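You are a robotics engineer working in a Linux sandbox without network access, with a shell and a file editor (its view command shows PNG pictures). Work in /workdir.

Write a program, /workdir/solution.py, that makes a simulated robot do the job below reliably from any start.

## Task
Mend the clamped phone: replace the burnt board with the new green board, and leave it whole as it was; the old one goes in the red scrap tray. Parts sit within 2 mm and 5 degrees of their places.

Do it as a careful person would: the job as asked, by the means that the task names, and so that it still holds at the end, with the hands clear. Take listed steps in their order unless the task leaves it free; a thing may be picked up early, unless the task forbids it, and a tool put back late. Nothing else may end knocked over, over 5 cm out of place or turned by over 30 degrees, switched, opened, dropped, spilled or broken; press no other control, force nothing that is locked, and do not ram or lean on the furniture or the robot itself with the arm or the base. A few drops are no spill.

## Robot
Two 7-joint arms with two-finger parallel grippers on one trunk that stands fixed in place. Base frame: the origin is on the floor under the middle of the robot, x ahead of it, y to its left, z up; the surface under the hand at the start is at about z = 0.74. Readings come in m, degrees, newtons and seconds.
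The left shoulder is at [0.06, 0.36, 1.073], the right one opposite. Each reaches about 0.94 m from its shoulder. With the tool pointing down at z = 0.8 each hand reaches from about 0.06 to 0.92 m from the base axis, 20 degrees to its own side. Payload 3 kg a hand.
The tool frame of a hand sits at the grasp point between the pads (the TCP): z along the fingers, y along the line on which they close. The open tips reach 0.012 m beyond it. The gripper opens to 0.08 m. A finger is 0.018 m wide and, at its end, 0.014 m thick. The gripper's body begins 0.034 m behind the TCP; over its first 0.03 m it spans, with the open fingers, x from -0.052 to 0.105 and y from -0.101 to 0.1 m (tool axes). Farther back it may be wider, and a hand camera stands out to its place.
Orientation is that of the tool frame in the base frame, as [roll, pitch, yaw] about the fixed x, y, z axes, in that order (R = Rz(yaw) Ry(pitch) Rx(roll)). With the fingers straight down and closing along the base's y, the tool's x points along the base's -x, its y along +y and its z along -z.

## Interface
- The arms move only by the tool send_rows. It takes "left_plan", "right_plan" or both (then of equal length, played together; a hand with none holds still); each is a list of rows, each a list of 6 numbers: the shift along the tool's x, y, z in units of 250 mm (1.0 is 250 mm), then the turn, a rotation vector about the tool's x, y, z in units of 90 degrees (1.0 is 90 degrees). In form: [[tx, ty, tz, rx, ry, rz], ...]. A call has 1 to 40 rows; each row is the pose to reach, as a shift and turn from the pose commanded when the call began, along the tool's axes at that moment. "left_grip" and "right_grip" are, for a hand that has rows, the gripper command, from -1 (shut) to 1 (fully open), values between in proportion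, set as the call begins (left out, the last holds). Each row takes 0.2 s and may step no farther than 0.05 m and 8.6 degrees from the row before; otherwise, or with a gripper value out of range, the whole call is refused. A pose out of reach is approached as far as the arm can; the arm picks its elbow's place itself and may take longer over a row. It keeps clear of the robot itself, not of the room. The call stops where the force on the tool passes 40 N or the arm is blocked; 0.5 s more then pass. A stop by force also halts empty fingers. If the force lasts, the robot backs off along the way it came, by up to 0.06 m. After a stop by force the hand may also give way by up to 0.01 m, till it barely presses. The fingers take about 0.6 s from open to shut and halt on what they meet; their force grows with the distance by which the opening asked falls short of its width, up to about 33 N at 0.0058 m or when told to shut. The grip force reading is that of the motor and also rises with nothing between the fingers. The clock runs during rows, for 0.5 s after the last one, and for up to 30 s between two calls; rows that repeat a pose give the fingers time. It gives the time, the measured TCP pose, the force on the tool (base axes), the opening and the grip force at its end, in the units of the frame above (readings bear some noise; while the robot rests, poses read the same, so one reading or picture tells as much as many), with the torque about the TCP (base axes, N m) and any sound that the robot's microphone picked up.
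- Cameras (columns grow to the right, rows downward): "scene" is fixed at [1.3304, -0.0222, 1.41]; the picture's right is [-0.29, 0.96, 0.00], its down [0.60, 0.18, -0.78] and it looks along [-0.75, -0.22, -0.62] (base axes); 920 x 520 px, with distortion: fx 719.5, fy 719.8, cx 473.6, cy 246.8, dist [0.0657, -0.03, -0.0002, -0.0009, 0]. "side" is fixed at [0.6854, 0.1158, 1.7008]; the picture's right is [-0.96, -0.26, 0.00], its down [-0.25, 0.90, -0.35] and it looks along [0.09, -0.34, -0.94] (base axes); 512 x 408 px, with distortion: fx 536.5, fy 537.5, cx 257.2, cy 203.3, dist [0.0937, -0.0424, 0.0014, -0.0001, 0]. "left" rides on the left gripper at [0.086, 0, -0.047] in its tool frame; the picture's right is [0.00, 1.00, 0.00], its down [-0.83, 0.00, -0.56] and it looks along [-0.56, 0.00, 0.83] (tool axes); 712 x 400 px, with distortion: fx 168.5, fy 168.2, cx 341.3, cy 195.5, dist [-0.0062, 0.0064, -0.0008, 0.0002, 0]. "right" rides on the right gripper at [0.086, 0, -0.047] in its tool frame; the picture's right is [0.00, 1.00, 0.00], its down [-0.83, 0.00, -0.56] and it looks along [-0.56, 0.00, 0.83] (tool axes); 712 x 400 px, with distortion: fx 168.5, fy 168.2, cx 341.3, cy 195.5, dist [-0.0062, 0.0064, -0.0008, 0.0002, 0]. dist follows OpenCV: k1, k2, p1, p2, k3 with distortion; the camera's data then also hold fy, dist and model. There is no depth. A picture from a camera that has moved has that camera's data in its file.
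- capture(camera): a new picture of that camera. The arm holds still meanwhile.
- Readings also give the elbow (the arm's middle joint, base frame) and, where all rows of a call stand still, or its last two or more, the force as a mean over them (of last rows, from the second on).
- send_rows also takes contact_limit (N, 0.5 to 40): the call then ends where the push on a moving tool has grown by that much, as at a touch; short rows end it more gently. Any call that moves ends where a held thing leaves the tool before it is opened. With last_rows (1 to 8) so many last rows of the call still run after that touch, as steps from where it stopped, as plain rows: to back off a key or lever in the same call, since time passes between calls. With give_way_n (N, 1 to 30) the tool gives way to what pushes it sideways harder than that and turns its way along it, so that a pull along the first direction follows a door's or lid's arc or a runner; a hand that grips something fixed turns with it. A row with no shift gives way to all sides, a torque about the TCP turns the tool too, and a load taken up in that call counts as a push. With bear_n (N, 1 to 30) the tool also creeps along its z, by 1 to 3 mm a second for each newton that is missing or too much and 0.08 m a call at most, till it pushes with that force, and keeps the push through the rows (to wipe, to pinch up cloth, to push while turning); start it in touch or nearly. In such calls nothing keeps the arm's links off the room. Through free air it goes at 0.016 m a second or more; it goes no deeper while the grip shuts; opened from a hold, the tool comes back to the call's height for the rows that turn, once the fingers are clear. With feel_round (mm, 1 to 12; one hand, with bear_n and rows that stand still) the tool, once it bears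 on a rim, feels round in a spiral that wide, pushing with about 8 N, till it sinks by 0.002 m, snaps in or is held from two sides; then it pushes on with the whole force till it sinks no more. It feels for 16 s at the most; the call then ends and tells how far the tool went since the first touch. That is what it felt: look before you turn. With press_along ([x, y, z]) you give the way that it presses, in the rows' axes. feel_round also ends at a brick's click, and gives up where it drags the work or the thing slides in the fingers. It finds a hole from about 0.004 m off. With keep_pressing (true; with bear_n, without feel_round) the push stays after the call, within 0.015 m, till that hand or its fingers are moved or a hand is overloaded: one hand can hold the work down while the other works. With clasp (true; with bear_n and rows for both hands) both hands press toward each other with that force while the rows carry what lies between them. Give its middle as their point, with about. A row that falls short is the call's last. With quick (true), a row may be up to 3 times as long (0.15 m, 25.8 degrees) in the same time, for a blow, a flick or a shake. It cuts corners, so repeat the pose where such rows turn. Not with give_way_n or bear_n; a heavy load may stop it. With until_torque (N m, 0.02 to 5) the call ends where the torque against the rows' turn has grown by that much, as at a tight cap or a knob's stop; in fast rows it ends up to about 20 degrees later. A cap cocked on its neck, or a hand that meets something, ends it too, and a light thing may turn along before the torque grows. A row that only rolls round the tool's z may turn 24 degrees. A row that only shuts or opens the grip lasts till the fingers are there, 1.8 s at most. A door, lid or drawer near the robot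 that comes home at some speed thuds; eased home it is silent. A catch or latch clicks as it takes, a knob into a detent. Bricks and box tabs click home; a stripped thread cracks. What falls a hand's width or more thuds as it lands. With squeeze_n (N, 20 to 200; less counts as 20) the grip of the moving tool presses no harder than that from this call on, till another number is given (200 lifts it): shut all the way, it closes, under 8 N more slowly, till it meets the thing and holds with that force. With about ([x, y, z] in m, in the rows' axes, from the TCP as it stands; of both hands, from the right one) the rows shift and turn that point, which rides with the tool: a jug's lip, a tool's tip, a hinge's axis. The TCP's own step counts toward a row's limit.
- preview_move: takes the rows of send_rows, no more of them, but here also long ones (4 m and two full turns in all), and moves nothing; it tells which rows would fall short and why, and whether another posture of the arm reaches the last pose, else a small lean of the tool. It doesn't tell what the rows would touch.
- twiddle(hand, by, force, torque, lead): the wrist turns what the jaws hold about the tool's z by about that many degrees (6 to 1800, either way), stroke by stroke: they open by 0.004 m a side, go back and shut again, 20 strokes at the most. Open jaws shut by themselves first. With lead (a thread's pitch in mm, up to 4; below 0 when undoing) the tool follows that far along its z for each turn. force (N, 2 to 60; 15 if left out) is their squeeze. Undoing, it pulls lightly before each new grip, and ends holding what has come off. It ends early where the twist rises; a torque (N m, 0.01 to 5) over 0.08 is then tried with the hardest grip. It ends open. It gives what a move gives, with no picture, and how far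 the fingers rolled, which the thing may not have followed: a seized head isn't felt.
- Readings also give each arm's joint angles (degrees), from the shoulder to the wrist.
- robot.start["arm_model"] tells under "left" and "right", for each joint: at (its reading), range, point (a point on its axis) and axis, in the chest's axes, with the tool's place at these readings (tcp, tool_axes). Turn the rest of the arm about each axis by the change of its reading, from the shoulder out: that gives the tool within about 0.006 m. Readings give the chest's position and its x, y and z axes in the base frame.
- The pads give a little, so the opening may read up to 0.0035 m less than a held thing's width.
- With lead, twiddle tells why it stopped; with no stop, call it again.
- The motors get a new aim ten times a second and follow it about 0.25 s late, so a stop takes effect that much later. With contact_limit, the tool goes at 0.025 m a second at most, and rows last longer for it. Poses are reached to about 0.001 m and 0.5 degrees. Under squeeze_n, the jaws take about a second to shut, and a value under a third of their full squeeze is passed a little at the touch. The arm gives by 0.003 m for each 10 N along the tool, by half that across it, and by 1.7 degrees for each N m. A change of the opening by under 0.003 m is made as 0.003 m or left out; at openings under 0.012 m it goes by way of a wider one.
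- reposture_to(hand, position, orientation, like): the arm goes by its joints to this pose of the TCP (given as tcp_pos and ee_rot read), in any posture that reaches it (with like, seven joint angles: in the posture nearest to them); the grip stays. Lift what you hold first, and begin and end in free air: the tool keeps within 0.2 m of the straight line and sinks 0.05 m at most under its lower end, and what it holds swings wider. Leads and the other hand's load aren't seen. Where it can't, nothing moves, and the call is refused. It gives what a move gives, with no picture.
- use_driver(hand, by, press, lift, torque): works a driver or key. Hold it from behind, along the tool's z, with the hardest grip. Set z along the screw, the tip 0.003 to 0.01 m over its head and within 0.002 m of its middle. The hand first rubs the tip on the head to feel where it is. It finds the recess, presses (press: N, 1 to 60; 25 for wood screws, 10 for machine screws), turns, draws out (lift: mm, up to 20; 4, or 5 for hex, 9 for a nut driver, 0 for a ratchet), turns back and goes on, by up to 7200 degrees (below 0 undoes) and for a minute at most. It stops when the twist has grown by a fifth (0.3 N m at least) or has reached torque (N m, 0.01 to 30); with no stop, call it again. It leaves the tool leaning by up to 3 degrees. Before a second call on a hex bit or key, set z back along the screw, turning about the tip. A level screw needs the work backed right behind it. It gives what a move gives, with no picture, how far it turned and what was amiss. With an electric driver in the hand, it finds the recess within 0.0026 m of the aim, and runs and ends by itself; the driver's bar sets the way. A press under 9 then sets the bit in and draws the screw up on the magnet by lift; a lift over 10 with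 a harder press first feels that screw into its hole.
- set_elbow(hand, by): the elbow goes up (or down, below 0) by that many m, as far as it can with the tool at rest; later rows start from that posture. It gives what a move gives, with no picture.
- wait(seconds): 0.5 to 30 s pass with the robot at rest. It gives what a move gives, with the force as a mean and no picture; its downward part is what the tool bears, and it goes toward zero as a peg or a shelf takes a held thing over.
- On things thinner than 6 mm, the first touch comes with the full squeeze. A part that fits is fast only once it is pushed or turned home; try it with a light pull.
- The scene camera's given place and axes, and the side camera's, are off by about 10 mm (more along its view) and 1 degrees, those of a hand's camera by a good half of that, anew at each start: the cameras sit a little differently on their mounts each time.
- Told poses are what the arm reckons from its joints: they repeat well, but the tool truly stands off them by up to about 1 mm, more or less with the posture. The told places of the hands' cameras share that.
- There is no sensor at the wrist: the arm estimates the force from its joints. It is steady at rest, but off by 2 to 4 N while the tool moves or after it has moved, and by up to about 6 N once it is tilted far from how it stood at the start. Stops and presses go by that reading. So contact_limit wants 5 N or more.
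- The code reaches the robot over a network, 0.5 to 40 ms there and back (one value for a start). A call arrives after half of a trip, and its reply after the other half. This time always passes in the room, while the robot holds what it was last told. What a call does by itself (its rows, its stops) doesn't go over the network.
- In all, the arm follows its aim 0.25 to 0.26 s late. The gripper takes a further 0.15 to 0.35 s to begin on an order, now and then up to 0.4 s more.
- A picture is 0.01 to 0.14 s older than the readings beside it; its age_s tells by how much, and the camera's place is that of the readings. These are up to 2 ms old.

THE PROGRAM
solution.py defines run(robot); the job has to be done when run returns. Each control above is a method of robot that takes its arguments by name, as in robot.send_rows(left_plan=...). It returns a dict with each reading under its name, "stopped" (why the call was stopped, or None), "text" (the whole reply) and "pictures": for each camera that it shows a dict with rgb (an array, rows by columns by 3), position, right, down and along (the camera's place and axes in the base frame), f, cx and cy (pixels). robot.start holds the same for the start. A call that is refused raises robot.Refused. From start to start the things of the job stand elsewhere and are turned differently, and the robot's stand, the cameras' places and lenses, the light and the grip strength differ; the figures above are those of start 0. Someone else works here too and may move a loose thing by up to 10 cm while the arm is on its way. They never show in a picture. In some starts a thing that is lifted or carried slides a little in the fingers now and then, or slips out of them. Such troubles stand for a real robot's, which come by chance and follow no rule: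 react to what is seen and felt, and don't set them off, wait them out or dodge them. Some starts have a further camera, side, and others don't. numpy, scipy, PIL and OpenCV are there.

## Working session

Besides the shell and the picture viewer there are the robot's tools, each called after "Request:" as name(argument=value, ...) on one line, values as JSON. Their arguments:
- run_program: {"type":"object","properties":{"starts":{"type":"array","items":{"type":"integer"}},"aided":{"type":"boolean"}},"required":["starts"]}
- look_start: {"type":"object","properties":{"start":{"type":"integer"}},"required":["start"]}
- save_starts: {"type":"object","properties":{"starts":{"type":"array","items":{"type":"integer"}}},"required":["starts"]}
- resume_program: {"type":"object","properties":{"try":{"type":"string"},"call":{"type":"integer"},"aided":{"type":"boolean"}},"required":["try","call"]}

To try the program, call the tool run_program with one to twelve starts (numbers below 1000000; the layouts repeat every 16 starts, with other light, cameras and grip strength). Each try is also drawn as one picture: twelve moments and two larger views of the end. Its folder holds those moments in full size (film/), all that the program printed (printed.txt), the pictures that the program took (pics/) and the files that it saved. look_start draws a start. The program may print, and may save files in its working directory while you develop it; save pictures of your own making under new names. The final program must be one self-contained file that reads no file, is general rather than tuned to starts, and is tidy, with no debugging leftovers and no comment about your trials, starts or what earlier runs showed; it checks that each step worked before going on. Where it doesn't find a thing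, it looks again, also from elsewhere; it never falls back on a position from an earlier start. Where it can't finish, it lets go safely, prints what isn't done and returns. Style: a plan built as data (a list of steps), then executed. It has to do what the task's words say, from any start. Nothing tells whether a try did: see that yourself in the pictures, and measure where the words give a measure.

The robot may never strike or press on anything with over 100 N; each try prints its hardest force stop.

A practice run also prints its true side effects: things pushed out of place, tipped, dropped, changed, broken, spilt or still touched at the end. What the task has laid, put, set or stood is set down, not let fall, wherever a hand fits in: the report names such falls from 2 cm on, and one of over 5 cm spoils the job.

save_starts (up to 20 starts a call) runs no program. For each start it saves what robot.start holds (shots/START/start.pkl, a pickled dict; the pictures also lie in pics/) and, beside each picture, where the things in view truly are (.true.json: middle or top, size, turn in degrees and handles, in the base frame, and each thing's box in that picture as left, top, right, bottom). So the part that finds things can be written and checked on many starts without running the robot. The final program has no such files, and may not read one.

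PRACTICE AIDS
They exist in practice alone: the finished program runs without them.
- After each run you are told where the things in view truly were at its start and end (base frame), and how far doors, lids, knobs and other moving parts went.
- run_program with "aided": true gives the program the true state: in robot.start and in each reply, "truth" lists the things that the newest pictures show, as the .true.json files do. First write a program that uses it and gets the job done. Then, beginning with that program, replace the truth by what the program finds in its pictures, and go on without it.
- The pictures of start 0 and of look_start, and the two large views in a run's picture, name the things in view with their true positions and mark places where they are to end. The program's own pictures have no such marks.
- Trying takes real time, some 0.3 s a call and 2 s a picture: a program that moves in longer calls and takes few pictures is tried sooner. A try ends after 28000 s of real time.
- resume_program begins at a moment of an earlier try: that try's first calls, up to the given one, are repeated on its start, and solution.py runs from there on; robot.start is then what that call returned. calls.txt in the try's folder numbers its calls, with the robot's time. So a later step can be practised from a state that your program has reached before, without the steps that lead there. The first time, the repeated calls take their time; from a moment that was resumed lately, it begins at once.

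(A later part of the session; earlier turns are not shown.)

```bash
cd /workdir && ls && wc -l src/* && cat src/g_bench.py
```

```text
__pycache__
build.sh
dev
flipbuild.sh
m_scene_a.png
m_scene_b.png
m_side.png
old
pics
runs
shots
solution.py
src
start0
t.py
t2.py
t3.py
t4.py
t5.py
v.png
v2.png
z1.png
z2.png
  121 src/a_base.py
  108 src/b_view.py
  174 src/c_edges.py
   98 src/d_search.py
  159 src/e_parts.py
  116 src/f_arm.py
  123 src/g_bench.py
  117 src/h_sight.py
  235 src/i_hand.py
  337 src/j_job.py
 1588 total


# ------------------------------------------------------------------ what stands where

TABLE = 0.74


class Bench:
    """What is known of the bench.

    where holds the loose things' poses as last seen, put the spots where they were laid down, lost the poses near
    which to search for the missing ones, and taken the places where something unknown was felt.
    """

    def __init__(self):
        self.vice, self.where, self.put, self.lost, self.taken = None, {}, {}, {}, []

    def lose(self, thing, near):
        self.where.pop(thing, None)
        self.lost[thing] = near

    def seat(self, part):
        return self.vice @ part.seat

    def seated(self, part, pose=None):
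        """Whether no corner of the part is off its place in the phone; the cover may still stand a little proud."""
        pose = self.where.get(part) if pose is None else pose
        if pose is None:
            return False
        off = (place_points(inverse(self.seat(part)) @ pose, part.underside) - part.underside) / MM
        return abs(off[:, :2]).max() < 1.8 and -2.5 < off[:, 2].min() and off[:, 2].max() < (2.9 if part is COVER else 1.7)

    def on_phone(self, part):
        points = place_points(inverse(self.vice) @ self.where[part], part.underside) / MM
        return bool(((abs(points[:, 0]) < 62) & (abs(points[:, 1]) < 28)).any())

    def in_tray(self, part):
        points = abs(place_points(inverse(self.where[TRAY]) @ self.where[part], part.underside)) / MM
        return bool((points.max(axis=0) < (74, 37, 13)).all())

    def solids(self, skip=()):
        """What may hide a thing from the camera."""
        solids = [block(self.vice, *corners) for corners in VICE_BODY]
        for thing, pose in self.where.items():
            if thing not in skip:
                solids += [block(pose, *wall) for wall in TRAY_WALLS] if thing is TRAY else [thing.solid(pose)]
        return solids

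    def ground(self, points, skip=(), margin=0.0):
        """The height of whatever lies under each point, things being taken as wider by margin."""
        fixed = [VICE.solid(self.vice), block(self.vice @ LEAFLET[0], *LEAFLET[1])]
        fixed += [block(self.vice, *corners) for corners in [MAT] + PINS + PADS]
        height = np.full(points.shape[:-1], self.vice[2, 3] + MAT[4] * MM)
        for solid in fixed + self.taken + self.solids(skip):
            enter, leave = crossing(solid, points, UP, margin)
            height = np.where(enter < leave, np.maximum(height, points[..., 2] + leave), height)
        return height

    def gap(self, pose, points, skip=(), margin=0.0):
        """How far points that ride with a pose are above what lies under them."""
        placed = place_points(pose, points)
        return float((placed[:, 2] - self.ground(placed, skip, margin)).min())

    def above(self, tool, points, clearance):
        """The tool's pose, raised where need be to clear everything, also a loose thing that has been moved."""
        placed = place_points(tool, points)
        ground = np.maximum(self.ground(placed, margin=0.012), self.vice[2, 3] + TRAY.size[2] * MM)
        return raised(tool, max(0.0, clearance - (placed[:, 2] - ground).min()))

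    def route(self, poses, points, clearance):
        """The poses, raised to one arch that keeps the points just clear of everything."""
        heights = np.array([self.above(pose, points, clearance)[2, 3] for pose in poses])
        heights = np.minimum(np.maximum.accumulate(heights), np.maximum.accumulate(heights[::-1])[::-1])
        return [at_height(pose, z) for pose, z in zip(poses, heights)]

    def floor(self, part, pose):
        """The height of the ground at a pose if it is level under the fingers and nowhere higher round the part."""
        length, width, _ = part.size
        middle, whole = (self.ground(place_points(levelled(pose), lattice(-x, x, -y, y, 0, 4)), [part], MM)
                         for x, y in ((15, width / 2 + 25), (length / 2 + 6, width / 2 + 4)))
        top = max(middle.max(), whole.max())
        return float(middle.mean()) if top - middle.min() < MM and top < self.vice[2, 3] + MM else None

    def free_spots(self, part):
        """Places to lay the part down, the most fitting first."""
        places = lattice(-100, 300, 0, 300, 0, 10)
        for place in places[np.argsort(np.linalg.norm(places[:, :2] / MM - part.aside, axis=1))]:
            spot = self.vice @ shift(*place)
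            floor = self.floor(part, spot)
            if floor is not None:
                yield at_height(spot, floor)

    def dropped(self, part, pose):
        """The pose, lowered or raised until the part rests on what lies under it."""
        return raised(pose, -self.gap(pose, part.hull, [part], -0.003))

    def settled(self, part, pose):
        """A measured pose, put right in height and lean where it is plain what the part rests on."""
        if part is not TRAY and self.seated(part, pose):
            return at_height(levelled(pose), self.seat(part)[2, 3])
        rest = self.dropped(part, levelled(pose))
        return rest if slope(pose) < 3.5 and distance(rest, pose) < 0.002 else pose

    def way_out(self, part, wanted):
        """The places by which a part best slides, never uphill, to a pose that is wanted; None if there is none."""
        queue, seen = [(0.0, ((0, 0),), self.where[part])], set()
        while queue and len(seen) < 900:
            cost, cells, pose = heapq.heappop(queue)
            if cells[-1] in seen:
                continue
            seen.add(cells[-1])
            flat = shift(*(part.middle(pose) - part.middle(levelled(pose)))) @ levelled(pose)
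            rest = min((self.dropped(part, p) for p in (flat, pose)), key=lambda p: part.middle(p)[2])
            if len(cells) > 1 and part.middle(rest)[2] > part.middle(pose)[2] + 0.003:
                continue
            if len(cells) > 3 and wanted(rest):
                return [self.vice[:3, :2] @ cell * 0.01 for cell in cells]
            effort = 3 if self.gap(rest, part.hull, [part], 0.005) < -0.003 else 1
            for step in product((-1, 0, 1), repeat=2):
                cell = tuple(np.add(cells[-1], step))
                onward = shift(*(self.vice[:3, :2] @ step * 0.01)) @ rest
                heapq.heappush(queue, (cost + effort * math.hypot(*step), (*cells, cell), onward))
        return None
```

```bash
cd /workdir && cat src/i_hand.py
```

```text
# ------------------------------------------------------------------ handling parts

@dataclass(frozen=True)
class Grasp:
    """A way to pinch a part, in mm and degrees.

    way is the hand's turn on the part, x the fingers' place along it, higher their height over the usual one,
    pitch their lean about the line on which they close, and room their distance from it before they shut.
    """
    way: float = 0
    x: float = 0
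    higher: float = 0
    pitch: float = 0
    room: float = 7

    def spans(self, part):
        """The part's size along the fingers' width and between the fingers."""
        return part.size[:2] if self.way % 180 == 0 else part.size[1::-1]

    def opening(self, part):
        return (self.spans(part)[1] + 2 * self.room) * MM

    def hold(self, part, from_below):
        """The part's pose in the tool's frame."""
        tips = shift(z=part.grips[from_below] * MM) @ turn("x", 180 * from_below) @ turn("z", self.way)
        height = self.higher + 9 * abs(math.sin(math.radians(self.pitch)))
        return inverse(tips @ shift(self.x * MM, 0, height * MM) @ turn("y", self.pitch) @ shift(z=TIP * MM) @ OVER)

    @property
    def square(self):
        return self.way % 180 == 0 and abs(self.x) <= 16 and self.pitch == 0

    @property
    def awkwardness(self):
        return abs(self.x) / 4 + (7 - self.room) + abs(self.higher) + abs(self.pitch) / 15 + 12 * (not self.square)


DEPTHS = [(0, 0), (0.6, 0)] + [(higher, pitch) for higher in (-6, -3) for pitch in (-45, -30, -15, 15, 30, 45)]
GRASPS = [Grasp(way, x, higher, pitch, room) for way, x, (higher, pitch), room
          in product((0, 180, 90, 270), (0, 8, -8, 16, -16, 28, -28, 38, -38), DEPTHS, (7, 4, 2.5))]


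class Hand(Arm):
    """An arm at the bench. While it holds a part, hold is the part's pose in the tool's frame."""

    def __init__(self, robot, side, bench):
        super().__init__(robot, side)
        self.bench, self.home = bench, level((0.58, 0.92 * SHOULDERS[side][1], TABLE + 0.27), 180) @ OVER
        self.part = self.hold = self.grasp = self.view = None

    def outline(self, opening):
        points = [BODY, fingers(opening), fingers(self.opening)]
        return np.vstack(points + ([place_points(self.hold, self.part.hull)] if self.part else []))

    def travel(self, goal, opening=None, clearance=0.012):
        """Goes to the goal or, if it lies low, to above it."""
        count = math.ceil(max(1, distance(self.aim, goal) / 0.02, abs(self.spin(goal)) / 6, angle(self.aim, goal) / 6))
        points = self.outline(self.opening if opening is None else opening)
        route = self.bench.route(self.way_to(goal, count), points, clearance)
        if distance(self.aim, route[0]) > 0.004:
            self.move(route[0])
        self.move(*route, opening=opening)

    def go_home(self):
        self.move(raised(self.aim, 0.05))
        self.travel(self.home)

    def point_level(self, tool):
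        """Brings the tool to a level pose, from behind and with the camera on top."""
        behind = tool @ shift(z=-0.18)
        self.travel(behind @ turn("y", -90))
        self.move(behind, tool @ shift(z=-0.03))
        self.move(tool, pace=0.008)

    def point_down(self):
        """Backs the tool out of a level pose."""
        if slope(self.aim) > 70:
            behind = self.aim @ shift(z=-0.18)
            self.move(self.aim @ shift(z=-0.03), pace=0.008)
            self.move(behind, behind @ turn("y", -90))

    def look_at(self, place, way=0.0, back=0.03, height=0.055, opening=None):
        """A picture of a place, with the camera on the side that way names in the vice's frame."""
        tool = level(place, heading(self.bench.vice) + way) @ shift(-back, 0, height) @ OVER
        self.travel(self.drawn_in(tool), opening)
        self.view = self.look()
        return self.view

    def choose_grasp(self, part):
        """The handiest grasp for which there is room and reach, or None."""
        pose, upright, options = self.bench.where[part], self.bench.vice @ OVER, []
        for grasp in GRASPS:
            tool = pose @ inverse(grasp.hold(part, face_down(pose)))
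            fits = abs(grasp.x) + 10 < grasp.spans(part)[0] / 2 and grasp.opening(part) < 0.078
            wrist = tool @ shift(z=-0.2)
            if fits and tilt(tool) > 130 and self.stretch(wrist) < 0.82 and (grasp.pitch == 0 or slope(pose) > 10):
                options.append((grasp.awkwardness + angle(tool, upright) / 25 + slope(tool) / 8, grasp, tool))

        def has_room(grasp, tool):
            tips = np.vstack([fingers(grasp.opening(part)), fingers((grasp.spans(part)[1] + 4) * MM)])
            return (self.bench.gap(tool, tips, [part], MM) > -0.9 * MM and self.bench.gap(tool, BODY) > 0.5 * MM
                    and self.bench.gap(tool @ shift(z=-0.008), np.vstack([tips, BODY]), [part]) > 0)

        roomy = (option[1:] for option in sorted(options, key=lambda option: option[0]) if has_room(*option[1:]))
        return next((grasp for grasp, tool in islice(roomy, 30) if self.reaches(raised(tool, 0.04), tool)), None)

    def pinch(self, part, grasp):
        """Comes over the part, looks at it once more, and shuts the fingers on it."""
        bench, first, pose = self.bench, self.view, self.bench.where[part]
        hold, opening = grasp.hold(part, face_down(pose)), grasp.opening(part)
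        self.travel(pose @ inverse(hold) @ shift(z=-0.008), opening, 0.007)
        view = self.look()
        checked, score = refine(bench, part, pose, [view], (2.5, 1.5))
        if score < 0.35 or distance(checked, pose) > 0.005:
            raise Setback(f"the {part.name} has moved")
        pose, _ = refine(bench, part, pose, [first, view], (1.5, 1.5))
        pose = bench.settled(part, pose)
        tool = pose @ inverse(hold)
        on_floor = bench.gap(tool, fingers(opening), [part]) < 1.6 * MM and not bench.seated(part, pose)
        self.move(tool @ shift(z=-0.008), pace=0.015)
        self.push(tool @ shift(z=1.5 * MM * on_floor), contact_limit=10)
        sunk = difference(tool, self.pose)[2]
        if sunk > -0.002:
            if on_floor:
                self.push(tool @ shift(z=sunk - 0.2 * MM))
            self.grip(0)
            if abs(self.opening / MM - grasp.spans(part)[1] + 1) < 2.5:
                self.part, self.grasp, self.hold = part, grasp, inverse(self.pose) @ pose
                self.hold[1, 3] = hold[1, 3]
                del bench.where[part]
                return
            self.grip(opening)
        self.push(self.aim @ shift(z=-0.015))
        raise Setback(f"the fingers missed the {part.name}")

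    def lift(self):
        self.move(raised(self.aim, 0.012), pace=0.003)
        self.travel(self.aim, clearance=0.014)
        self.check_hold()

    def lost_hold(self):
        return self.part is not None and self.opening < (self.grasp.spans(self.part)[1] - 4) * MM

    def check_hold(self):
        """Makes sure that the part is still in the fingers and notes how it sits there."""
        part = self.part
        if self.lost_hold():
            raise Setback(f"the {part.name} has slipped out of the fingers")
        if self.camera.calibrated:
            self.view = self.look()
            hold, score = in_hand(part, self.hold, self.view)
            moved = place_points(hold, part.underside) - place_points(self.hold, part.underside)
            if score > SURE and np.linalg.norm(moved, axis=1).max() > 2.2 * MM:
                self.hold = hold

    def carry(self, pose):
        """Brings the held part over a pose."""
        self.travel(pose @ inverse(self.hold), clearance=0.014)
        self.check_hold()

    def release(self, room=4.0):
        part = self.part
        self.bench.where[part] = self.pose @ self.hold
        self.push(at_height(self.aim, self.pose[2, 3]))
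        self.grip((self.grasp.spans(part)[1] + 2 * room) * MM)
        self.part = None
        self.move(raised(self.aim, 0.016), pace=0.008)

    def laid(self, spot):
        """The poses in which the held part may lie on a spot, the one that needs the least turn first."""
        flat = spot @ shift(z=self.part.size[2] * MM) @ OVER if face_down(OVER @ self.hold) else spot
        poses = [flat @ turn("z", degrees) for degrees in (0, 180, 90, 270)]
        return sorted(poses, key=lambda pose: abs(self.spin(pose @ inverse(self.hold))))

    def lowest(self, pose):
        """The tool's pose that brings the held part as close down to a pose as there is room for."""
        tool = pose @ inverse(self.hold)
        return raised(tool, max(0.0, -self.bench.gap(tool, np.vstack([BODY + 0.002 * UP, fingers(self.opening + 0.008)]))))

    def set_down(self, *others):
        """Lays the held part on a free spot within the reach of this hand and of the others."""
        part, bench = self.part, self.bench
        spots = (spot for spot in bench.free_spots(part) if all(hand.stretch(spot) < 0.745 for hand in (self, *others)))
        poses = (pose for spot in islice(spots, 40) for pose in self.laid(spot) if bench.floor(part, pose) is not None)
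        poses = (pose for pose in poses if self.lowest(pose)[2, 3] < (pose @ inverse(self.hold))[2, 3] + 0.012)
        pose = next((pose for pose in poses if self.reaches(raised(self.lowest(pose), 0.05), self.lowest(pose))), None)
        if pose is None:
            raise Setback(f"there is no room for the {part.name}")
        self.carry(pose)
        tool = self.lowest(pose)
        self.move(raised(tool, 0.02), pace=0.015)
        self.push(raised(tool, -0.002), contact_limit=10)
        if self.pose[2, 3] > tool[2, 3] + 0.004:
            bench.taken.append(part.solid(self.pose @ self.hold))
            raise Setback(f"something lies where the {part.name} should go")
        self.release()
        bench.where[part] = bench.put[part] = pose

    def insert(self):
        """Lowers the held part into its seat, feeling round where it comes to stand on the pins."""
        tool = self.bench.seat(self.part) @ inverse(self.hold)
        self.move(self.bench.above(tool, place_points(self.hold, self.part.underside), 0.003), pace=0.006)
        self.push(raised(tool, -0.002), pace=0.002, contact_limit=20)
        for radius in (1.5, 2.5):
            if self.pose[2, 3] - tool[2, 3] > (2.3 if self.part is COVER else 1.2) * MM and not self.lost_hold():
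                spiral = [turn("z", 45 * k)[:3, 0] * radius * MM * k / 16 for k in range(1, 17)]
                self.play([shift(*step) @ self.aim for step in spiral] + [self.aim] * 2)
        self.release()

    def drag(self, part, steps=None):
        """Draws a part along under the shut fingertips: by the given steps, or else to where it can be pinched."""
        bench, pose, tips = self.bench, self.bench.where[part], fingers(0.0)
        steps = steps or bench.way_out(part, lambda goal: self.stretch(goal) < 0.76 and bench.floor(part, goal) is not None)
        if steps is None:
            raise Setback(f"the {part.name} is hemmed in")
        outward = math.degrees(math.atan2(*(pose[:2, 3] - SHOULDERS[self.side])[::-1]))
        stances = [(heading(bench.vice) + way, 0) for way in (0, 90)] + [(outward, lean) for lean in (15, 25, 35)]
        for (degrees, lean), ahead in product(stances, (0, 1)):
            tool = level(part.middle(pose) + ahead * steps[1], degrees) @ OVER @ turn("y", lean) @ shift(z=-TIP * MM)
            tool = raised(tool, -bench.gap(tool, tips))
            path = [shift(*(1.15 * step)) @ tool for step in steps]
            clear = all(bench.gap(row, np.vstack([tips, BODY]), [part], 0.002) > -MM for row in path)
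            if clear and self.reaches(raised(tool, 0.03), *path):
                break
        else:
            raise Setback(f"the fingers can't get at the {part.name}")
        self.travel(tool, 0.0)
        self.push(raised(tool, -0.016), contact_limit=6)
        bench.lose(part, shift(*steps[-1]) @ pose)
        rows = self.rows([at_height(row, self.aim[2, 3]) for row in path], 0.008)
        self.play(rows[:40], bear_n=6, press_along=(-UP @ tool[:3, :3]).tolist())
        self.aim = self.pose
        self.move(raised(self.aim, 0.02), pace=0.008)
```

```bash
cd /workdir && cat src/j_job.py
```

```text
# ------------------------------------------------------------------ the work

ROUNDS = 7
SEARCH_PLACES = ((0, 0), (0.02, 0.12), (0.15, 0.06), (-0.1, 0.05), (0, 0.25), (0.2, 0.22), (0, -0.08))
PULLS = ((3, 0), (4.5, 0), (6, 0), (6, 1.5), (6, -1.5), (7, 2.5), (7, -2.5), (8, 4), (8, -4))


class Job:
    """hand does the work; helper only lends a hand to turn a part over. shaken means that the phone needs a new look."""

    def __init__(self, robot):
        self.robot, self.bench = robot, Bench()
        self.hand = self.helper = None
        self.shaken = False

    @property
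    def latched(self):
        """Whether the cover's catch holds, by what it was last heard to do."""
        return next((sound for sound in reversed(self.hand.sounds) if sound in ("pop", "snap")), "snap") == "snap"

    # -------------------------------------------------------------- taking stock

    def find_phone_from_afar(self):
        results = []
        for name in ("scene", "side"):
            if name in self.robot.start["pictures"] and best(results)[1] < 0.8:
                picture = self.robot.capture(camera=name)["pictures"][name]
                view = View(picture, Camera(picture))
                results += PHONE.faces[0].search(view, [shift(0.6, 0, TABLE + 0.05)], 0.45, ALL_ROUND, keep=1)
        phone, likeness = best(results)
        if likeness < 0.62:
            raise Setback("the phone is not in view")
        return phone

    def survey(self):
        """Measures the phone from several sides and by touch, which also calibrates the hand's camera."""
        phone, bench = self.find_phone_from_afar(), self.bench
        if self.hand is None:
            sides = ("right", "left") if phone[1, 3] < 0 else ("left", "right")
            self.hand, self.helper = (Hand(self.robot, side, bench) for side in sides)
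        self.helper.move(self.helper.home, pace=0.04)
        hand, views, sightings = self.hand, [], []
        hand.camera.mount = np.eye(4)

        def sight(tool, radius, turns):
            hand.move(*hand.way_to(hand.drawn_in(tool, 0.77), 3), opening=0.03)
            views.append(hand.look())
            pose, score = find_phone(views[-1], phone, radius, turns)
            if score < SURE:
                raise Setback("the phone is not where it seemed to be")
            sightings.append(pose)

        sight(hand.drawn_in(phone @ shift(-0.02, 0, 0.18) @ OVER, hand.stretch(phone) - 0.1), 0.07, range(-20, 21, 5))
        phone = levelled(sightings[0])
        for degrees in (0, 60, 120, 180):
            sight(phone @ shift(z=0.125) @ turn("z", degrees) @ OVER, 0.035, (-4, 0, 4))
        phone, _ = calibrate(views, sightings)

        top = (PHONE.size[2] + TIP) * MM
        touch = phone @ shift(-0.02, 0, top) @ OVER
        hand.move(*(hand.drawn_in(pose, 0.78) for pose in hand.way_to(raised(touch, 0.07), 3)))
        hand.move(raised(touch, 0.025))
        if not hand.push(raised(touch, -0.025), contact_limit=6) or abs(hand.pose[2, 3] - touch[2, 3]) > 0.023:
            hand.move(raised(touch, 0.07))
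            raise Setback("the fingers did not meet the cover")
        sightings = [fit(PHONE.drawing, phone, [view], FREE, (1.5, 1.5))[0] for view in views]
        phone, _ = calibrate(views, sightings, hand.pose[2, 3] - top)
        hand.move(raised(hand.aim, 0.02))
        for back in (0.04, 0.0):
            hand.move(phone @ shift(-back, 0, 0.085) @ OVER)
            views.append(hand.look())
        phone, score = fit(PHONE.drawing, phone, views, FIXED_HEIGHT, (2.5, 1.5, 1.5), calibrate=True)
        if score < SURE:
            raise Setback("the pictures of the phone do not agree")

        hand.camera.calibrated = True
        bench.vice = levelled(phone)
        bench.where = {part: bench.seat(part) for part in (BURNT, SCREEN, KEYPAD, COVER)}
        for thing in (TRAY, NEW):
            bench.lose(thing, views[0].tool)
            pose, belief = best(hunt(bench, thing, views[:1], resting_planes(bench, views[0].tool[:3, 3])[:1]))
            bench.where[thing] = pose if belief > 0.3 else self.seek(thing)

    def check_vice(self):
        """Follows the vice, with what is seated in it, in the newest picture."""
        hand, bench = self.hand, self.bench
        solids = bench.solids() + ([hand.part.solid(hand.view.tool @ hand.hold)] if hand.part else [])
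        vice, score = fit(VICE.drawing, bench.vice, [hand.view], FIXED_HEIGHT, (4, 2.5, 1.5, 1.5), solids)
        if score > SURE:
            for part in filter(bench.seated, PARTS):
                bench.where[part] = vice @ inverse(bench.vice) @ bench.where[part]
            bench.vice = vice

    def locate(self, thing):
        """Looks closely at a thing where it was last seen, or else searches for it."""
        bench, views = self.bench, []
        if thing in bench.where:
            for way in best_sides(bench, bench.where[thing]):
                views.append(self.hand.look_at(bench.where[thing][:3, 3], way))
                if bench.on_phone(thing) and way == 0:
                    self.check_vice()
                pose, score = measure(bench, thing, bench.where[thing], views)
                if score > 0.65 and slope(pose) < 1:
                    break
            if score < SURE or merit(bench, thing, pose, score, views) < 0.07:
                bench.lose(thing, bench.where[thing])
        bench.where[thing] = bench.settled(thing, pose if thing in bench.where else self.seek(thing))
        return bench.where[thing]

    def seek(self, thing):
        """Searches round where a thing went missing, then all over the bench, and checks each find from close by."""
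        hand, bench = self.hand, self.bench
        places = [bench.lost[thing]] + [bench.vice @ shift(x, y) for x, y in SEARCH_PLACES]
        for place in places:
            centre, checked = at_height(place, bench.vice[2, 3])[:3, 3], []
            views = [hand.look_at(centre, way, 0.0, 0.12, 0.08) for way in (0, 90)]
            for pose, belief in hunt(bench, thing, views, resting_planes(bench, centre)):
                if belief > 0.07 and len(checked) < 2 and all(distance(pose, other) > 0.03 for other in checked):
                    checked.append(pose)
                    close = [hand.look_at(pose[:3, 3], way, 0.02, 0.07) for way in best_sides(bench, pose)]
                    plane = pose @ thing.face(pose).pose
                    pose, belief = best([weigh(bench, thing, pose, close), *hunt(bench, thing, close, [([plane], 0.03)])])
                    if belief > 0.17:
                        return pose
        raise Setback(f"the {thing.name} is not to be seen")

    # -------------------------------------------------------------- moving parts

    def bring(self, part, arrived, deliver, goal=None):
        """Takes and delivers a part until it is seen to have arrived; one that can't be pinched is dragged first."""
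        hand = self.hand
        for _ in range(ROUNDS):
            pose = self.locate(part)
            if arrived():
                return
            grasp = hand.choose_grasp(part)
            if grasp is None:
                near_goal = goal is not None and distance(goal, pose) < 0.04
                hand.drag(part, [share * (goal - pose)[:3, 3] * (1, 1, 0) for share in (0, 0.5, 1)] if near_goal else None)
                continue
            tidy = grasp.square and slope(pose) < 4
            caught = part is COVER and self.latched
            hand.pinch(part, grasp)
            if caught:
                self.unlatch()
            hand.lift()
            deliver(tidy)
        raise Setback(f"the {part.name} does not come to its place")

    def unlatch(self):
        """Pulls the cover, and rocks it if need be, too lightly to lift the vice."""
        hand, start = self.hand, self.hand.aim
        for pull, degrees in PULLS:
            hand.push(raised(start, pull * MM) @ turn("y", degrees))
            if not self.latched:
                hand.push(raised(start, 8 * MM))
            if not self.latched:
                return
        hand.push(start)
        hand.release()
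        self.bench.where[COVER] = self.bench.seat(COVER)
        raise Setback("the cover's catch holds")

    def turn_over(self):
        """Passes a part that is held by its underside to the helper, who lays it down face up."""
        giver, taker, part = self.hand, self.helper, self.hand.part
        giver.point_level(level((0.5, 0, TABLE + 0.15), 90 if giver.side == "right" else -90) @ OVER @ turn("y", 90))
        pose = giver.pose @ giver.hold
        grasp = max((Grasp(way, higher=-3, room=10) for way in (0, 180)), key=lambda g: (pose @ inverse(g.hold(part, False)))[2, 0])
        tool = pose @ inverse(grasp.hold(part, False))
        beside = (inverse(tool) @ giver.pose)[0, 3]
        taker.grip(grasp.opening(part))
        taker.point_level(tool @ shift(beside - math.copysign(0.023, beside)))
        taker.grip(0)
        if taker.opening < (part.size[1] - 4) * MM:
            taker.grip(grasp.opening(part))
            raise Setback(f"the other hand missed the {part.name}")
        taker.part, taker.grasp, taker.hold = part, grasp, inverse(taker.pose) @ pose
        giver.part = None
        giver.grip(grasp.opening(part))
        giver.point_down()
        giver.go_home()
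        taker.point_down()
        taker.set_down(giver)
        taker.go_home()

    def drop_in_tray(self):
        hand, bench, part = self.hand, self.bench, self.hand.part

        def bed():
            poses = hand.laid(bench.where[TRAY] @ shift(z=0.004))
            return next(pose for pose in poses if abs(pose[:3, 0] @ bench.where[TRAY][:3, 0]) > 0.9)

        hand.carry(bed())
        tray, score = fit(TRAY.drawing, bench.where[TRAY], [hand.view], LYING, solids=[part.solid(hand.pose @ hand.hold)])
        if score < SURE:
            bench.lose(TRAY, tray)
            raise Setback("the tray has moved")
        bench.where[TRAY] = tray
        pose = bed()
        tool = pose @ inverse(hand.hold)
        tool = raised(tool, 1.5 * MM - bench.gap(tool, hand.outline(hand.opening + 0.006), margin=0.002))
        hand.move(at_height(tool, hand.aim[2, 3]))
        hand.push(tool, contact_limit=10)
        hand.release(2.5)
        bench.where[part] = pose

    # -------------------------------------------------------------- the steps

    def lay_aside(self, part):
        bench = self.bench
        self.bring(part, lambda: part in bench.put and distance(bench.where[part], bench.put[part]) < 0.025,
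                   lambda tidy: self.hand.set_down())

    def scrap(self, part):
        if TRAY not in self.bench.where:
            self.locate(TRAY)
        self.bring(part, lambda: self.bench.in_tray(part),
                   lambda tidy: self.drop_in_tray() if tidy else self.hand.set_down(), self.bench.where[TRAY])

    def install(self, part):
        hand, bench = self.hand, self.bench

        def arrived():
            if bench.on_phone(part):
                self.shaken = not bench.seated(part)
            elif self.shaken:
                self.shaken = False
                for earlier in GOES_IN_AFTER[part]:
                    self.install(earlier)
                self.locate(part)
            return bench.seated(part)

        def deliver(tidy):
            if self.shaken or not tidy:
                hand.set_down()
            elif face_down(OVER @ hand.hold):
                self.turn_over()
            else:
                hand.carry(bench.seat(part))
                self.check_vice()
                hand.insert()

        self.bring(part, arrived, deliver)

    def press_home(self, part):
        """Presses on the cover's rims until its catch snaps; where it won't, the cover comes off again."""
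        hand, bench = self.hand, self.bench
        if self.shaken:
            self.install(part)
        for x in (-0.004, 0.04, -0.04):
            if not self.latched:
                tool = bench.seat(part) @ shift(x, 0, (part.size[2] + TIP) * MM) @ OVER
                hand.travel(tool, 0.038, 0.006)
                hand.move(raised(tool, 0.005))
                rest, stopped = hand.force, hand.push(raised(tool, -0.002))
                while not (self.latched or stopped) and hand.force[2] - rest[2] < 34 and hand.aim[2, 3] > tool[2, 3] - 0.03:
                    sideways = (hand.force - rest)[:2] * 0.15 * MM
                    stopped = hand.push(shift(*sideways, -0.002) @ hand.aim)
                hand.move(raised(tool, 0.015), pace=0.008)
        if not self.latched:
            self.lay_aside(part)
            raise Setback("the cover has not snapped in")
        if not bench.seated(part, self.locate(part)):
            raise Setback("the cover does not sit flush")

    def withdraw(self):
        self.hand.go_home()

    def regroup(self):
        """After a setback: gets both hands free, and notes where a part has slipped out of them."""
        if self.bench.vice is None:
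            return
        self.shaken = True
        for hand in sorted((self.hand, self.helper), key=lambda hand: hand.part is not None):
            if hand.part:
                hand.grip(0)
            if hand.lost_hold():
                self.bench.lose(hand.part, hand.pose)
                hand.part = None
            hand.point_down()
            hand.travel(hand.aim)
            if hand.part:
                hand.set_down(self.hand)
            if hand is self.helper and distance(hand.aim, hand.home) > 0.01:
                hand.go_home()


# ------------------------------------------------------------------ the plan

@dataclass
class Step:
    title: str
    action: Callable
    things: tuple = ()


PLAN = [
    Step("find the phone, the new board and the tray", Job.survey),
    Step("take the cover off", Job.lay_aside, (COVER,)),
    Step("take the keypad out", Job.lay_aside, (KEYPAD,)),
    Step("take the screen out", Job.lay_aside, (SCREEN,)),
    Step("put the burnt board in the scrap tray", Job.scrap, (BURNT,)),
    Step("fit the new board", Job.install, (NEW,)),
    Step("fit the screen", Job.install, (SCREEN,)),
    Step("fit the keypad", Job.install, (KEYPAD,)),
    Step("put the cover on", Job.install, (COVER,)),
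    Step("press the cover home", Job.press_home, (COVER,)),
    Step("take the hand away", Job.withdraw),
]
LET_GO = Step("let go and take the hand away", Job.withdraw)
ATTEMPTS = 6


def carry_out(job, step, regroup_first=False):
    for attempt in range(ATTEMPTS):
        try:
            if attempt or regroup_first:
                job.regroup()
            step.action(job, *step.things)
            print(f"Done: {step.title}")
            return True
        except (Setback, job.robot.Refused) as setback:
            print(f"Setback ({step.title}): {setback}")
    return False


def run(robot):
    job = Job(robot)
    for number, step in enumerate(PLAN):
        if not carry_out(job, step):
            if job.bench.vice is not None:
                carry_out(job, LET_GO, regroup_first=True)
            print("Not done: " + "; ".join(left.title for left in PLAN[number:]))
            return
```

```bash
cd /workdir && cat src/a_base.py src/f_arm.py src/e_parts.py
```

```text
import heapq
import math
import re
from dataclasses import dataclass, field
from functools import cached_property
from itertools import islice, product
from typing import Callable

import cv2
import numpy as np
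from scipy.optimize import least_squares
from scipy.spatial.transform import Rotation

MM = 0.001
UP = np.array([0.0, 0.0, 1.0])


# ------------------------------------------------------------------ poses (4 x 4 matrices)

def frame(rotation=None, place=(0, 0, 0)):
    pose = np.eye(4)
    if rotation is not None:
        pose[:3, :3] = rotation
    pose[:3, 3] = place
    return pose


def shift(x=0.0, y=0.0, z=0.0):
    return frame(None, (x, y, z))


def turn(axis, degrees):
    return frame(Rotation.from_euler(axis, degrees, degrees=True).as_matrix())


def nudge(step):
    """The pose of a step given as a shift and a rotation vector."""
    return frame(Rotation.from_rotvec(step[3:6]).as_matrix(), step[:3])


def inverse(pose):
    return frame(pose[:3, :3].T, -pose[:3, :3].T @ pose[:3, 3])


def difference(start, end):
    """The step, in the axes of start, that leads to end."""
    step = inverse(start) @ end
    return np.r_[step[:3, 3], Rotation.from_matrix(step[:3, :3]).as_rotvec()]


def between(start, end, share):
    return start @ nudge(share * difference(start, end))


def place_points(pose, points):
    return points @ pose[:3, :3].T + pose[:3, 3]


def heading(pose):
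    return math.degrees(math.atan2(pose[1, 0], pose[0, 0]))


def tilt(pose):
    return math.degrees(math.acos(np.clip(pose[2, 2], -1, 1)))


def face_down(pose):
    return bool(pose[2, 2] < 0)


def slope(pose):
    return min(tilt(pose), 180 - tilt(pose))


def level(place, degrees):
    return frame(None, place) @ turn("z", degrees)


def raised(pose, by):
    return shift(z=by) @ pose


def at_height(pose, z):
    return raised(pose, z - pose[2, 3])


def distance(a, b):
    return float(np.linalg.norm(a[:3, 3] - b[:3, 3]))


def angle(a, b):
    return math.degrees(np.linalg.norm(difference(a, b)[3:]))


OVER = turn("x", 180)


def levelled(pose):
    """The nearest pose that lies level, with the same side up."""
    flat = level(pose[:3, 3], heading(pose))
    return flat @ OVER if face_down(pose) else flat


def block(pose, x0, x1, y0, y1, z0, z1):
    """A solid: a pose with its low and high corner, which are given in mm."""
    return pose, np.array([x0, y0, z0]) * MM, np.array([x1, y1, z1]) * MM


def crossing(solid, points, ways, margin=0.0):
    """How far along their ways the points enter and leave a solid that is widened by margin."""
    pose, low, high = solid
    start, ways, wider = place_points(inverse(pose), points), ways @ pose[:3, :3], margin * np.array([1, 1, 0])
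    ways = np.where(abs(ways) < 1e-9, 1e-9, ways)
    a, b = (low - wider - start) / ways, (high + wider - start) / ways
    return np.minimum(a, b).max(axis=-1), np.maximum(a, b).min(axis=-1)


def lattice(x0, x1, y0, y1, z, spacing):
    """Points that cover a level rectangle given in mm."""
    xs, ys = (np.linspace(a, b, math.ceil(abs(b - a) / spacing) + 1) for a, b in ((x0, x1), (y0, y1)))
    return np.array([(x, y, z) for x in xs for y in ys]) * MM


# ------------------------------------------------------------------ the arm

TIP = 12.3
ROW_UNITS = np.r_[np.full(3, 0.25), np.full(3, np.pi / 2)]
SHOULDERS = {"left": np.array([0.06, 0.36]), "right": np.array([0.06, -0.36])}
BODY = np.vstack([lattice(-52, 105, -101, 101, -34, 16), lattice(-60, 120, -105, 105, -100, 60)])


class Setback(Exception):
    """A step went wrong in a way that a new attempt may mend."""


def fingers(opening):
    """Points on the fingers' ends and backs, in the tool's frame."""
    inner = opening / 2 / MM
    one = np.vstack([lattice(-9, 9, inner, inner + 14, TIP, 4.5), lattice(-10, 10, inner + 20, inner + 20, -6, 10),
                     lattice(-10, 10, inner + 27, inner + 27, -20, 10)])
    return np.vstack([one, one * (1, -1, 1)])


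class Arm:
    """One arm with its camera.

    aim is the pose that the arm was last told, pose the one that it measures, and wrist the last joint's turn about
    the tool's z, counted from the middle of its range.
    """

    def __init__(self, robot, side):
        self.robot, self.side = robot, side
        self.camera = Camera(robot.start["pictures"][side])
        model = robot.start["arm_model"][side]
        self.wrist_middle = np.mean(model["range"][-1])
        self.wrist_sense = np.sign(np.dot(model["axis"][-1], model["tool_axes"][2]))
        self.sounds = []
        self.read(robot.start)
        self.aim, self.halted = self.pose, False

    def read(self, reply):
        rotation = Rotation.from_euler("xyz", reply[f"{self.side}_ee_rot"], degrees=True)
        self.pose = frame(rotation.as_matrix(), reply[f"{self.side}_tcp_pos"])
        self.opening = reply[f"{self.side}_gripper_width"]
        self.force = np.array(reply[f"{self.side}_contact_force"])
        self.wrist = self.wrist_sense * (reply[f"{self.side}_joint angles"][-1] - self.wrist_middle)
        self.sounds += re.findall("[a-z]+", str(reply.get("heard") or ""))

    def plan(self, poses):
        return {f"{self.side}_plan": [(difference(self.aim, pose) / ROW_UNITS).tolist() for pose in poses]}

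    def spin(self, goal):
        """The turn about the vertical that leads to goal's heading without passing the wrist's stop."""
        wanted = self.wrist - (heading(goal) - heading(self.aim))
        return self.wrist - ((wanted + 180) % 360 - 180)

    def way_to(self, goal, count):
        """Poses at even steps from the aim to goal."""
        spin = self.spin(goal)
        start = frame((turn("z", spin) @ self.aim)[:3, :3], self.aim[:3, 3])
        poses = [(between(start, goal, share), turn("z", spin * (share - 1))) for share in np.linspace(0, 1, count + 1)]
        return [frame((back @ pose)[:3, :3], pose[:3, 3]) for pose, back in poses]

    def reaches(self, *poses):
        rows = self.way_to(poses[0], 3)[1:] + list(poses[1:])
        return "fall short" not in self.robot.preview_move(**self.plan(rows))["text"]

    def play(self, poses, opening=None, **options):
        """Sends the poses as rows; tells why they were not all reached, or None."""
        if opening is not None:
            options[f"{self.side}_grip"] = float(np.clip(opening / 0.04 - 1, -1, 1))
        while poses:
            count = next((k for k, pose in enumerate(poses[:40]) if angle(self.aim, pose) > 170), 40)
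            batch, poses = poses[:count], poses[count:]
            reply = self.robot.send_rows(**self.plan(batch), **options)
            self.read(reply)
            why = reply["stopped"] or ("out of reach" if "out of reach" in reply["text"] else None)
            self.aim = self.pose if why else batch[-1]
            if why:
                self.halted = True
                return why
        return None

    def rows(self, goals, pace):
        poses = [self.aim]
        for goal in goals:
            start = poses[-1]
            count = max(1, math.ceil(distance(start, goal) / pace), math.ceil(angle(start, goal) / 6))
            poses += [between(start, goal, (k + 1) / count) for k in range(count)]
        return poses[1:]

    def push(self, goal, pace=0.003, **options):
        """A move that may end in touch."""
        return self.play(self.rows([goal], pace) + [goal], **options)

    def move(self, *goals, pace=0.03, **options):
        """A move through free air, after which the arm stands still."""
        unsure, self.halted = self.halted, False
        why = self.play(self.rows(goals, pace) + [goals[-1]] * 2, **options)
        if why:
            raise Setback(f"the arm stopped: {why}")
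        self.aim = between(self.aim, self.pose, 1.0 if unsure else 0.3)

    def grip(self, opening):
        self.play([self.aim], opening)

    def look(self):
        picture = self.robot.capture(camera=self.side)["pictures"][self.side]
        return View(picture, self.camera, self.pose, self.opening)

    def stretch(self, pose):
        return float(np.linalg.norm(pose[:2, 3] - SHOULDERS[self.side]))

    def drawn_in(self, pose, stretch=0.785):
        """The pose, moved toward the shoulder where it lies too far out."""
        excess = max(0.0, 1 - stretch / self.stretch(pose))
        return shift(*(excess * (SHOULDERS[self.side] - pose[:2, 3]))) @ pose


# ------------------------------------------------------------------ the things of the job
# Lengths in mm. A part's frame lies under its middle, x toward the keypad's end of the phone. The vice's frame
# lies on the mat, under the phone's middle.

BLUE, GREEN, SOOT = (0.4, 0.52, 0.88), (0.44, 0.77, 0.54), (0.51, 0.64, 0.48)
WHITE, PALE, KEYS, STEEL = (1.4, 1.4, 1.4), (1.15, 1.16, 1.18), (1.1, 1.12, 1.2), (1.05, 1.05, 1.05)
DARK, GLASS, SHADE = (0.4, 0.4, 0.42), (0.31, 0.35, 0.4), (0.48, 0.57, 0.58)
STAIN, SCORCH, CHAR = (1.1, 1.05, 1.0), (0.86, 0.78, 0.66), (0.46, 0.44, 0.41)
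RED, BACKGROUND = (1.05, 0.32, 0.3), (0.62, 0.78, 0.8)
KEY_PITCH = (7.6, 11.35)
KEY_ROWS = np.arange(-2, 3) * KEY_PITCH[0] - 3
KEY_MIXUPS = [shift(*step * MM) for step in np.r_[np.diag(KEY_PITCH), -np.diag(KEY_PITCH)]] + [shift(-6 * MM) @ turn("z", 180)]


@dataclass(eq=False)
class Thing:
    """A thing's shape and looks.

    seat is its place in the vice's frame, grips are the fingertips' heights when it is pinched from above and
    from below, and aside is where it is best laid down.
    """
    name: str
    size: tuple
    drawing: Edges
    faces: list
    seat: np.ndarray = field(default_factory=shift)
    grips: tuple = (0, 0)
    aside: tuple = (200, 290)

    def solid(self, pose):
        length, width, height = self.size
        return block(pose, -length / 2, length / 2, -width / 2, width / 2, 0, height)

    @cached_property
    def underside(self):
        return lattice(-self.size[0] / 2, self.size[0] / 2, -self.size[1] / 2, self.size[1] / 2, 0, 5)

    @cached_property
    def hull(self):
        return np.vstack([self.underside, self.underside + self.size[2] * MM * UP])

    def middle(self, pose):
        return place_points(pose, self.size[2] / 2 * MM * UP)

    def face(self, pose):
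        return self.faces[-1 if face_down(pose) else 0]

    def misfit(self, pose, views):
        return float(self.face(pose).compare(pose[None], views)[0][0])

    def likeness(self, pose, views):
        return float(self.face(pose).likeness(pose[None], views)[0])


def upper(length, width, z, colour, *patches):
    """A slab's face at the height z, with a strip of background round it."""
    ground = (-length / 2 - 4, length / 2 + 4, width / 2 + 4, BACKGROUND)
    return Face(shift(z=z * MM), [ground, (-length / 2, length / 2, width / 2, colour), *patches])


def lower(*sketch, stress=COLOURS):
    face = upper(*sketch)
    return Face(face.pose @ OVER, face.patches, stress)


def window(x0, x1, half):
    point, out = rectangle(x0, x1, half)
    return slab((point, -out), 11.8, 13, "blue", BRIGHTER)


def holes(x, y, bottom, top, channel):
    outline = joined([circle(x, side * y, 1.6) for side in (-1, 1)])
    return edges(outline, top, channel, DARKER, weight=0.5) + edges(outline, bottom, channel, DARKER, weight=0.5, face=-1)


def key_grid():
    along, across = KEY_PITCH
    rows = [line((x, y - 3.5), (x, y + 3.5), (1, 0)) for x in KEY_ROWS[1:] - along / 2 for y in (-across, 0, across)]
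    columns = [line((x - 2, y), (x + 2, y), (0, 1), 1.4) for x in KEY_ROWS for y in (-across / 2, across / 2)]
    return edges(joined(rows + columns), 6.7, "light", GROOVE)


def key_patches():
    outer, middle = ([(x - 3.3, x + 3.3, half, KEYS) for x in KEY_ROWS] for half in (16.4, 5.1))
    return [(-23.5, 17.5, 19, DARK), *outer, (-23.5, 17.5, 6.3, DARK), *middle]


def red_key(pose, views):
    """How clearly the red key shows where a pose of the keypad would have it; the rest of the grid repeats itself."""
    keys = np.array([lattice(KEY_ROWS[0] - 1.5, KEY_ROWS[0] + 1.5, y - 1.5, y + 1.5, 7, 1) for y in (KEY_PITCH[1], 0)])
    red, plain = np.mean([sample(view.channel("red"), view.project(place_points(pose, keys))) for view in views], axis=(0, 2))
    return float(np.clip(red - plain, 0, 0.12))


def board_edges():
    return (edges(rectangle(3, 47, 19.1, 2.5, 1.5), 3.4, "white", BRIGHTER)
            + edges(rectangle(-35, 35, 15, 2.5), 0, "white", BRIGHTER, face=-1)
            + slab(rectangle(-55, 55, 22, 5), 1.8, 3.4, "olive", BRIGHTER, 0.5) + holes(50, 13, 1.8, 3.4, "olive"))


def key_base():
    outline = rectangle(-23.3, 17.3, 18.65, 3)
    return edges(outline, 4.8, "light", DARKER, BRINK, 0.5) + edges(outline, 2, "light", DARKER, FOOT, 0.5)


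WINDOWS = (3, 47, 19, SHADE), (-44, -6, 18, SHADE)
COVER = Thing(
    "front cover", (120, 52, 13),
    window(3.4, 46.6, 19.55) + edges(rectangle(-43.6, -6.3, 17.75), 13, "blue", DARKER)
    + edges(rectangle(-43.6, -6.3, 17.75), 11.8, "blue", DARKER, face=-1)
    + slab(rectangle(-59.9, 59.9, 25.9, 9), 0, 11.3, "blue", BRIGHTER, 0.5),
    [upper(120, 52, 11, BLUE, *WINDOWS), lower(120, 52, 7, BLUE, *WINDOWS)],
    seat=shift(z=30.2 * MM), grips=(2.5, 9), aside=(275, 220))
KEYPAD = Thing(
    "keypad", (54, 46, 7),
    key_grid() + key_base() + slab(rectangle(-27, 27, 23, 4), 0, 2, "white", BRIGHTER, 0.5) + holes(22.5, 13, 0, 2, "white"),
    [Face(shift(z=6.5 * MM), [(-24, 20, 19, STEEL), *key_patches()], DETAIL), lower(54, 46, 0, PALE, stress=SMOOTH)],
    seat=shift(27.5 * MM, 0, 37.3 * MM), grips=(0.5, 4), aside=(180, 160))
SCREEN = Thing(
    "screen", (53, 46, 4),
    edges(rectangle(-17.8, 24.9, 20, 2, 1.5), 4, "light", DARKER)
    + slab(rectangle(-26.5, 26.5, 23, 4), 0, 4, "white", BRIGHTER, 0.5) + holes(-22, 17, 0, 4, "white"),
    [upper(53, 46, 4, PALE, (-18, 24.5, 20, GLASS)), lower(53, 46, 0, PALE, stress=SMOOTH)],
    seat=shift(-28 * MM, 0, 37.2 * MM), grips=(0.7, 3.4), aside=(100, 120))
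BURNT = Thing(
    "burnt board", (110, 44, 3.4), board_edges(),
    [upper(110, 44, 3.4, SOOT, (-32, -10, 10, CHAR), (3, 47, 19, STAIN), (9, 40, 12, SCORCH)),
     lower(110, 44, 1, GREEN, (-35, 35, 15, STEEL))],
    seat=shift(z=34 * MM), grips=(-0.5, 3.4))
NEW = Thing(
    "new board", BURNT.size, BURNT.drawing,
    [upper(110, 44, 3.4, GREEN, (3, 47, 19, WHITE)), BURNT.faces[1]],
    seat=BURNT.seat, grips=BURNT.grips)
TRAY = Thing(
    "scrap tray", (150, 76, 18),
    edges(rectangle(-74.7, 74.7, 37.7, 10, 3), 16.5, "red", BRIGHTER, BRINK)
    + edges(rectangle(-73, 73, 36, 10, 3), 1.5, "red", BRIGHTER, FOOT, 0.3),
    [upper(150, 76, 17, RED)])
VICE = Thing(
    "vice", (160, 110, 9.2),
    edges(rectangle(-80, 80, 55, 6, 3), 9, "teal", DARKER)
    + edges(rectangle(61.5, 69, 15, 1.5, 1.5), 29, "brass", BRIGHTER, BRINK)
    + edges(rectangle(-69, -61.5, 15, 1.5, 3), 29, "brass", BRIGHTER, BRINK), [])
PHONE = Thing(
    "phone", (120, 52, 43.2), COVER.drawing.moved(COVER.seat) + key_grid().moved(KEYPAD.seat),
    [Face(shift(z=43.2 * MM), [(-60, 60, 26, BLUE), (3, 47, 20, DARK), (6, 44, 17, PALE), (-44, -6, 18, GLASS)])])
PARTS = (COVER, KEYPAD, SCREEN, BURNT, NEW)
GOES_IN_AFTER = {NEW: (), SCREEN: (NEW,), KEYPAD: (SCREEN,), COVER: (SCREEN, KEYPAD)}

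MAT = (-155, 135, -250, 250, -8, 0)
VICE_BODY = [(-60, 60, -26, 26, 9.2, 30), (-55, 55, -21, 21, 30, 33), (-69, 69, -15, 15, 9.2, 28.5),
             (69, 82, -7, 7, 12, 27)]
PINS = [(x - 1.3, x + 1.3, y - 1.3, y + 1.3, 33, 41) for x, y in ((50, 13), (50, -13), (-50, 17), (-50, -17))]
PADS = [(-30, 30, 112, 132, 0, 8)]
TRAY_WALLS = [(-75, 75, -38, 38, 0, 4), (-75, 75, -38, -35, 0, 18), (-75, 75, 35, 38, 0, 18),
              (-75, -72, -38, 38, 0, 18), (72, 75, -38, 38, 0, 18)]
LEAFLET = shift(-170 * MM, 0, -8 * MM) @ turn("y", 56), (-330, 0, -230, 230, -100, 0)
```

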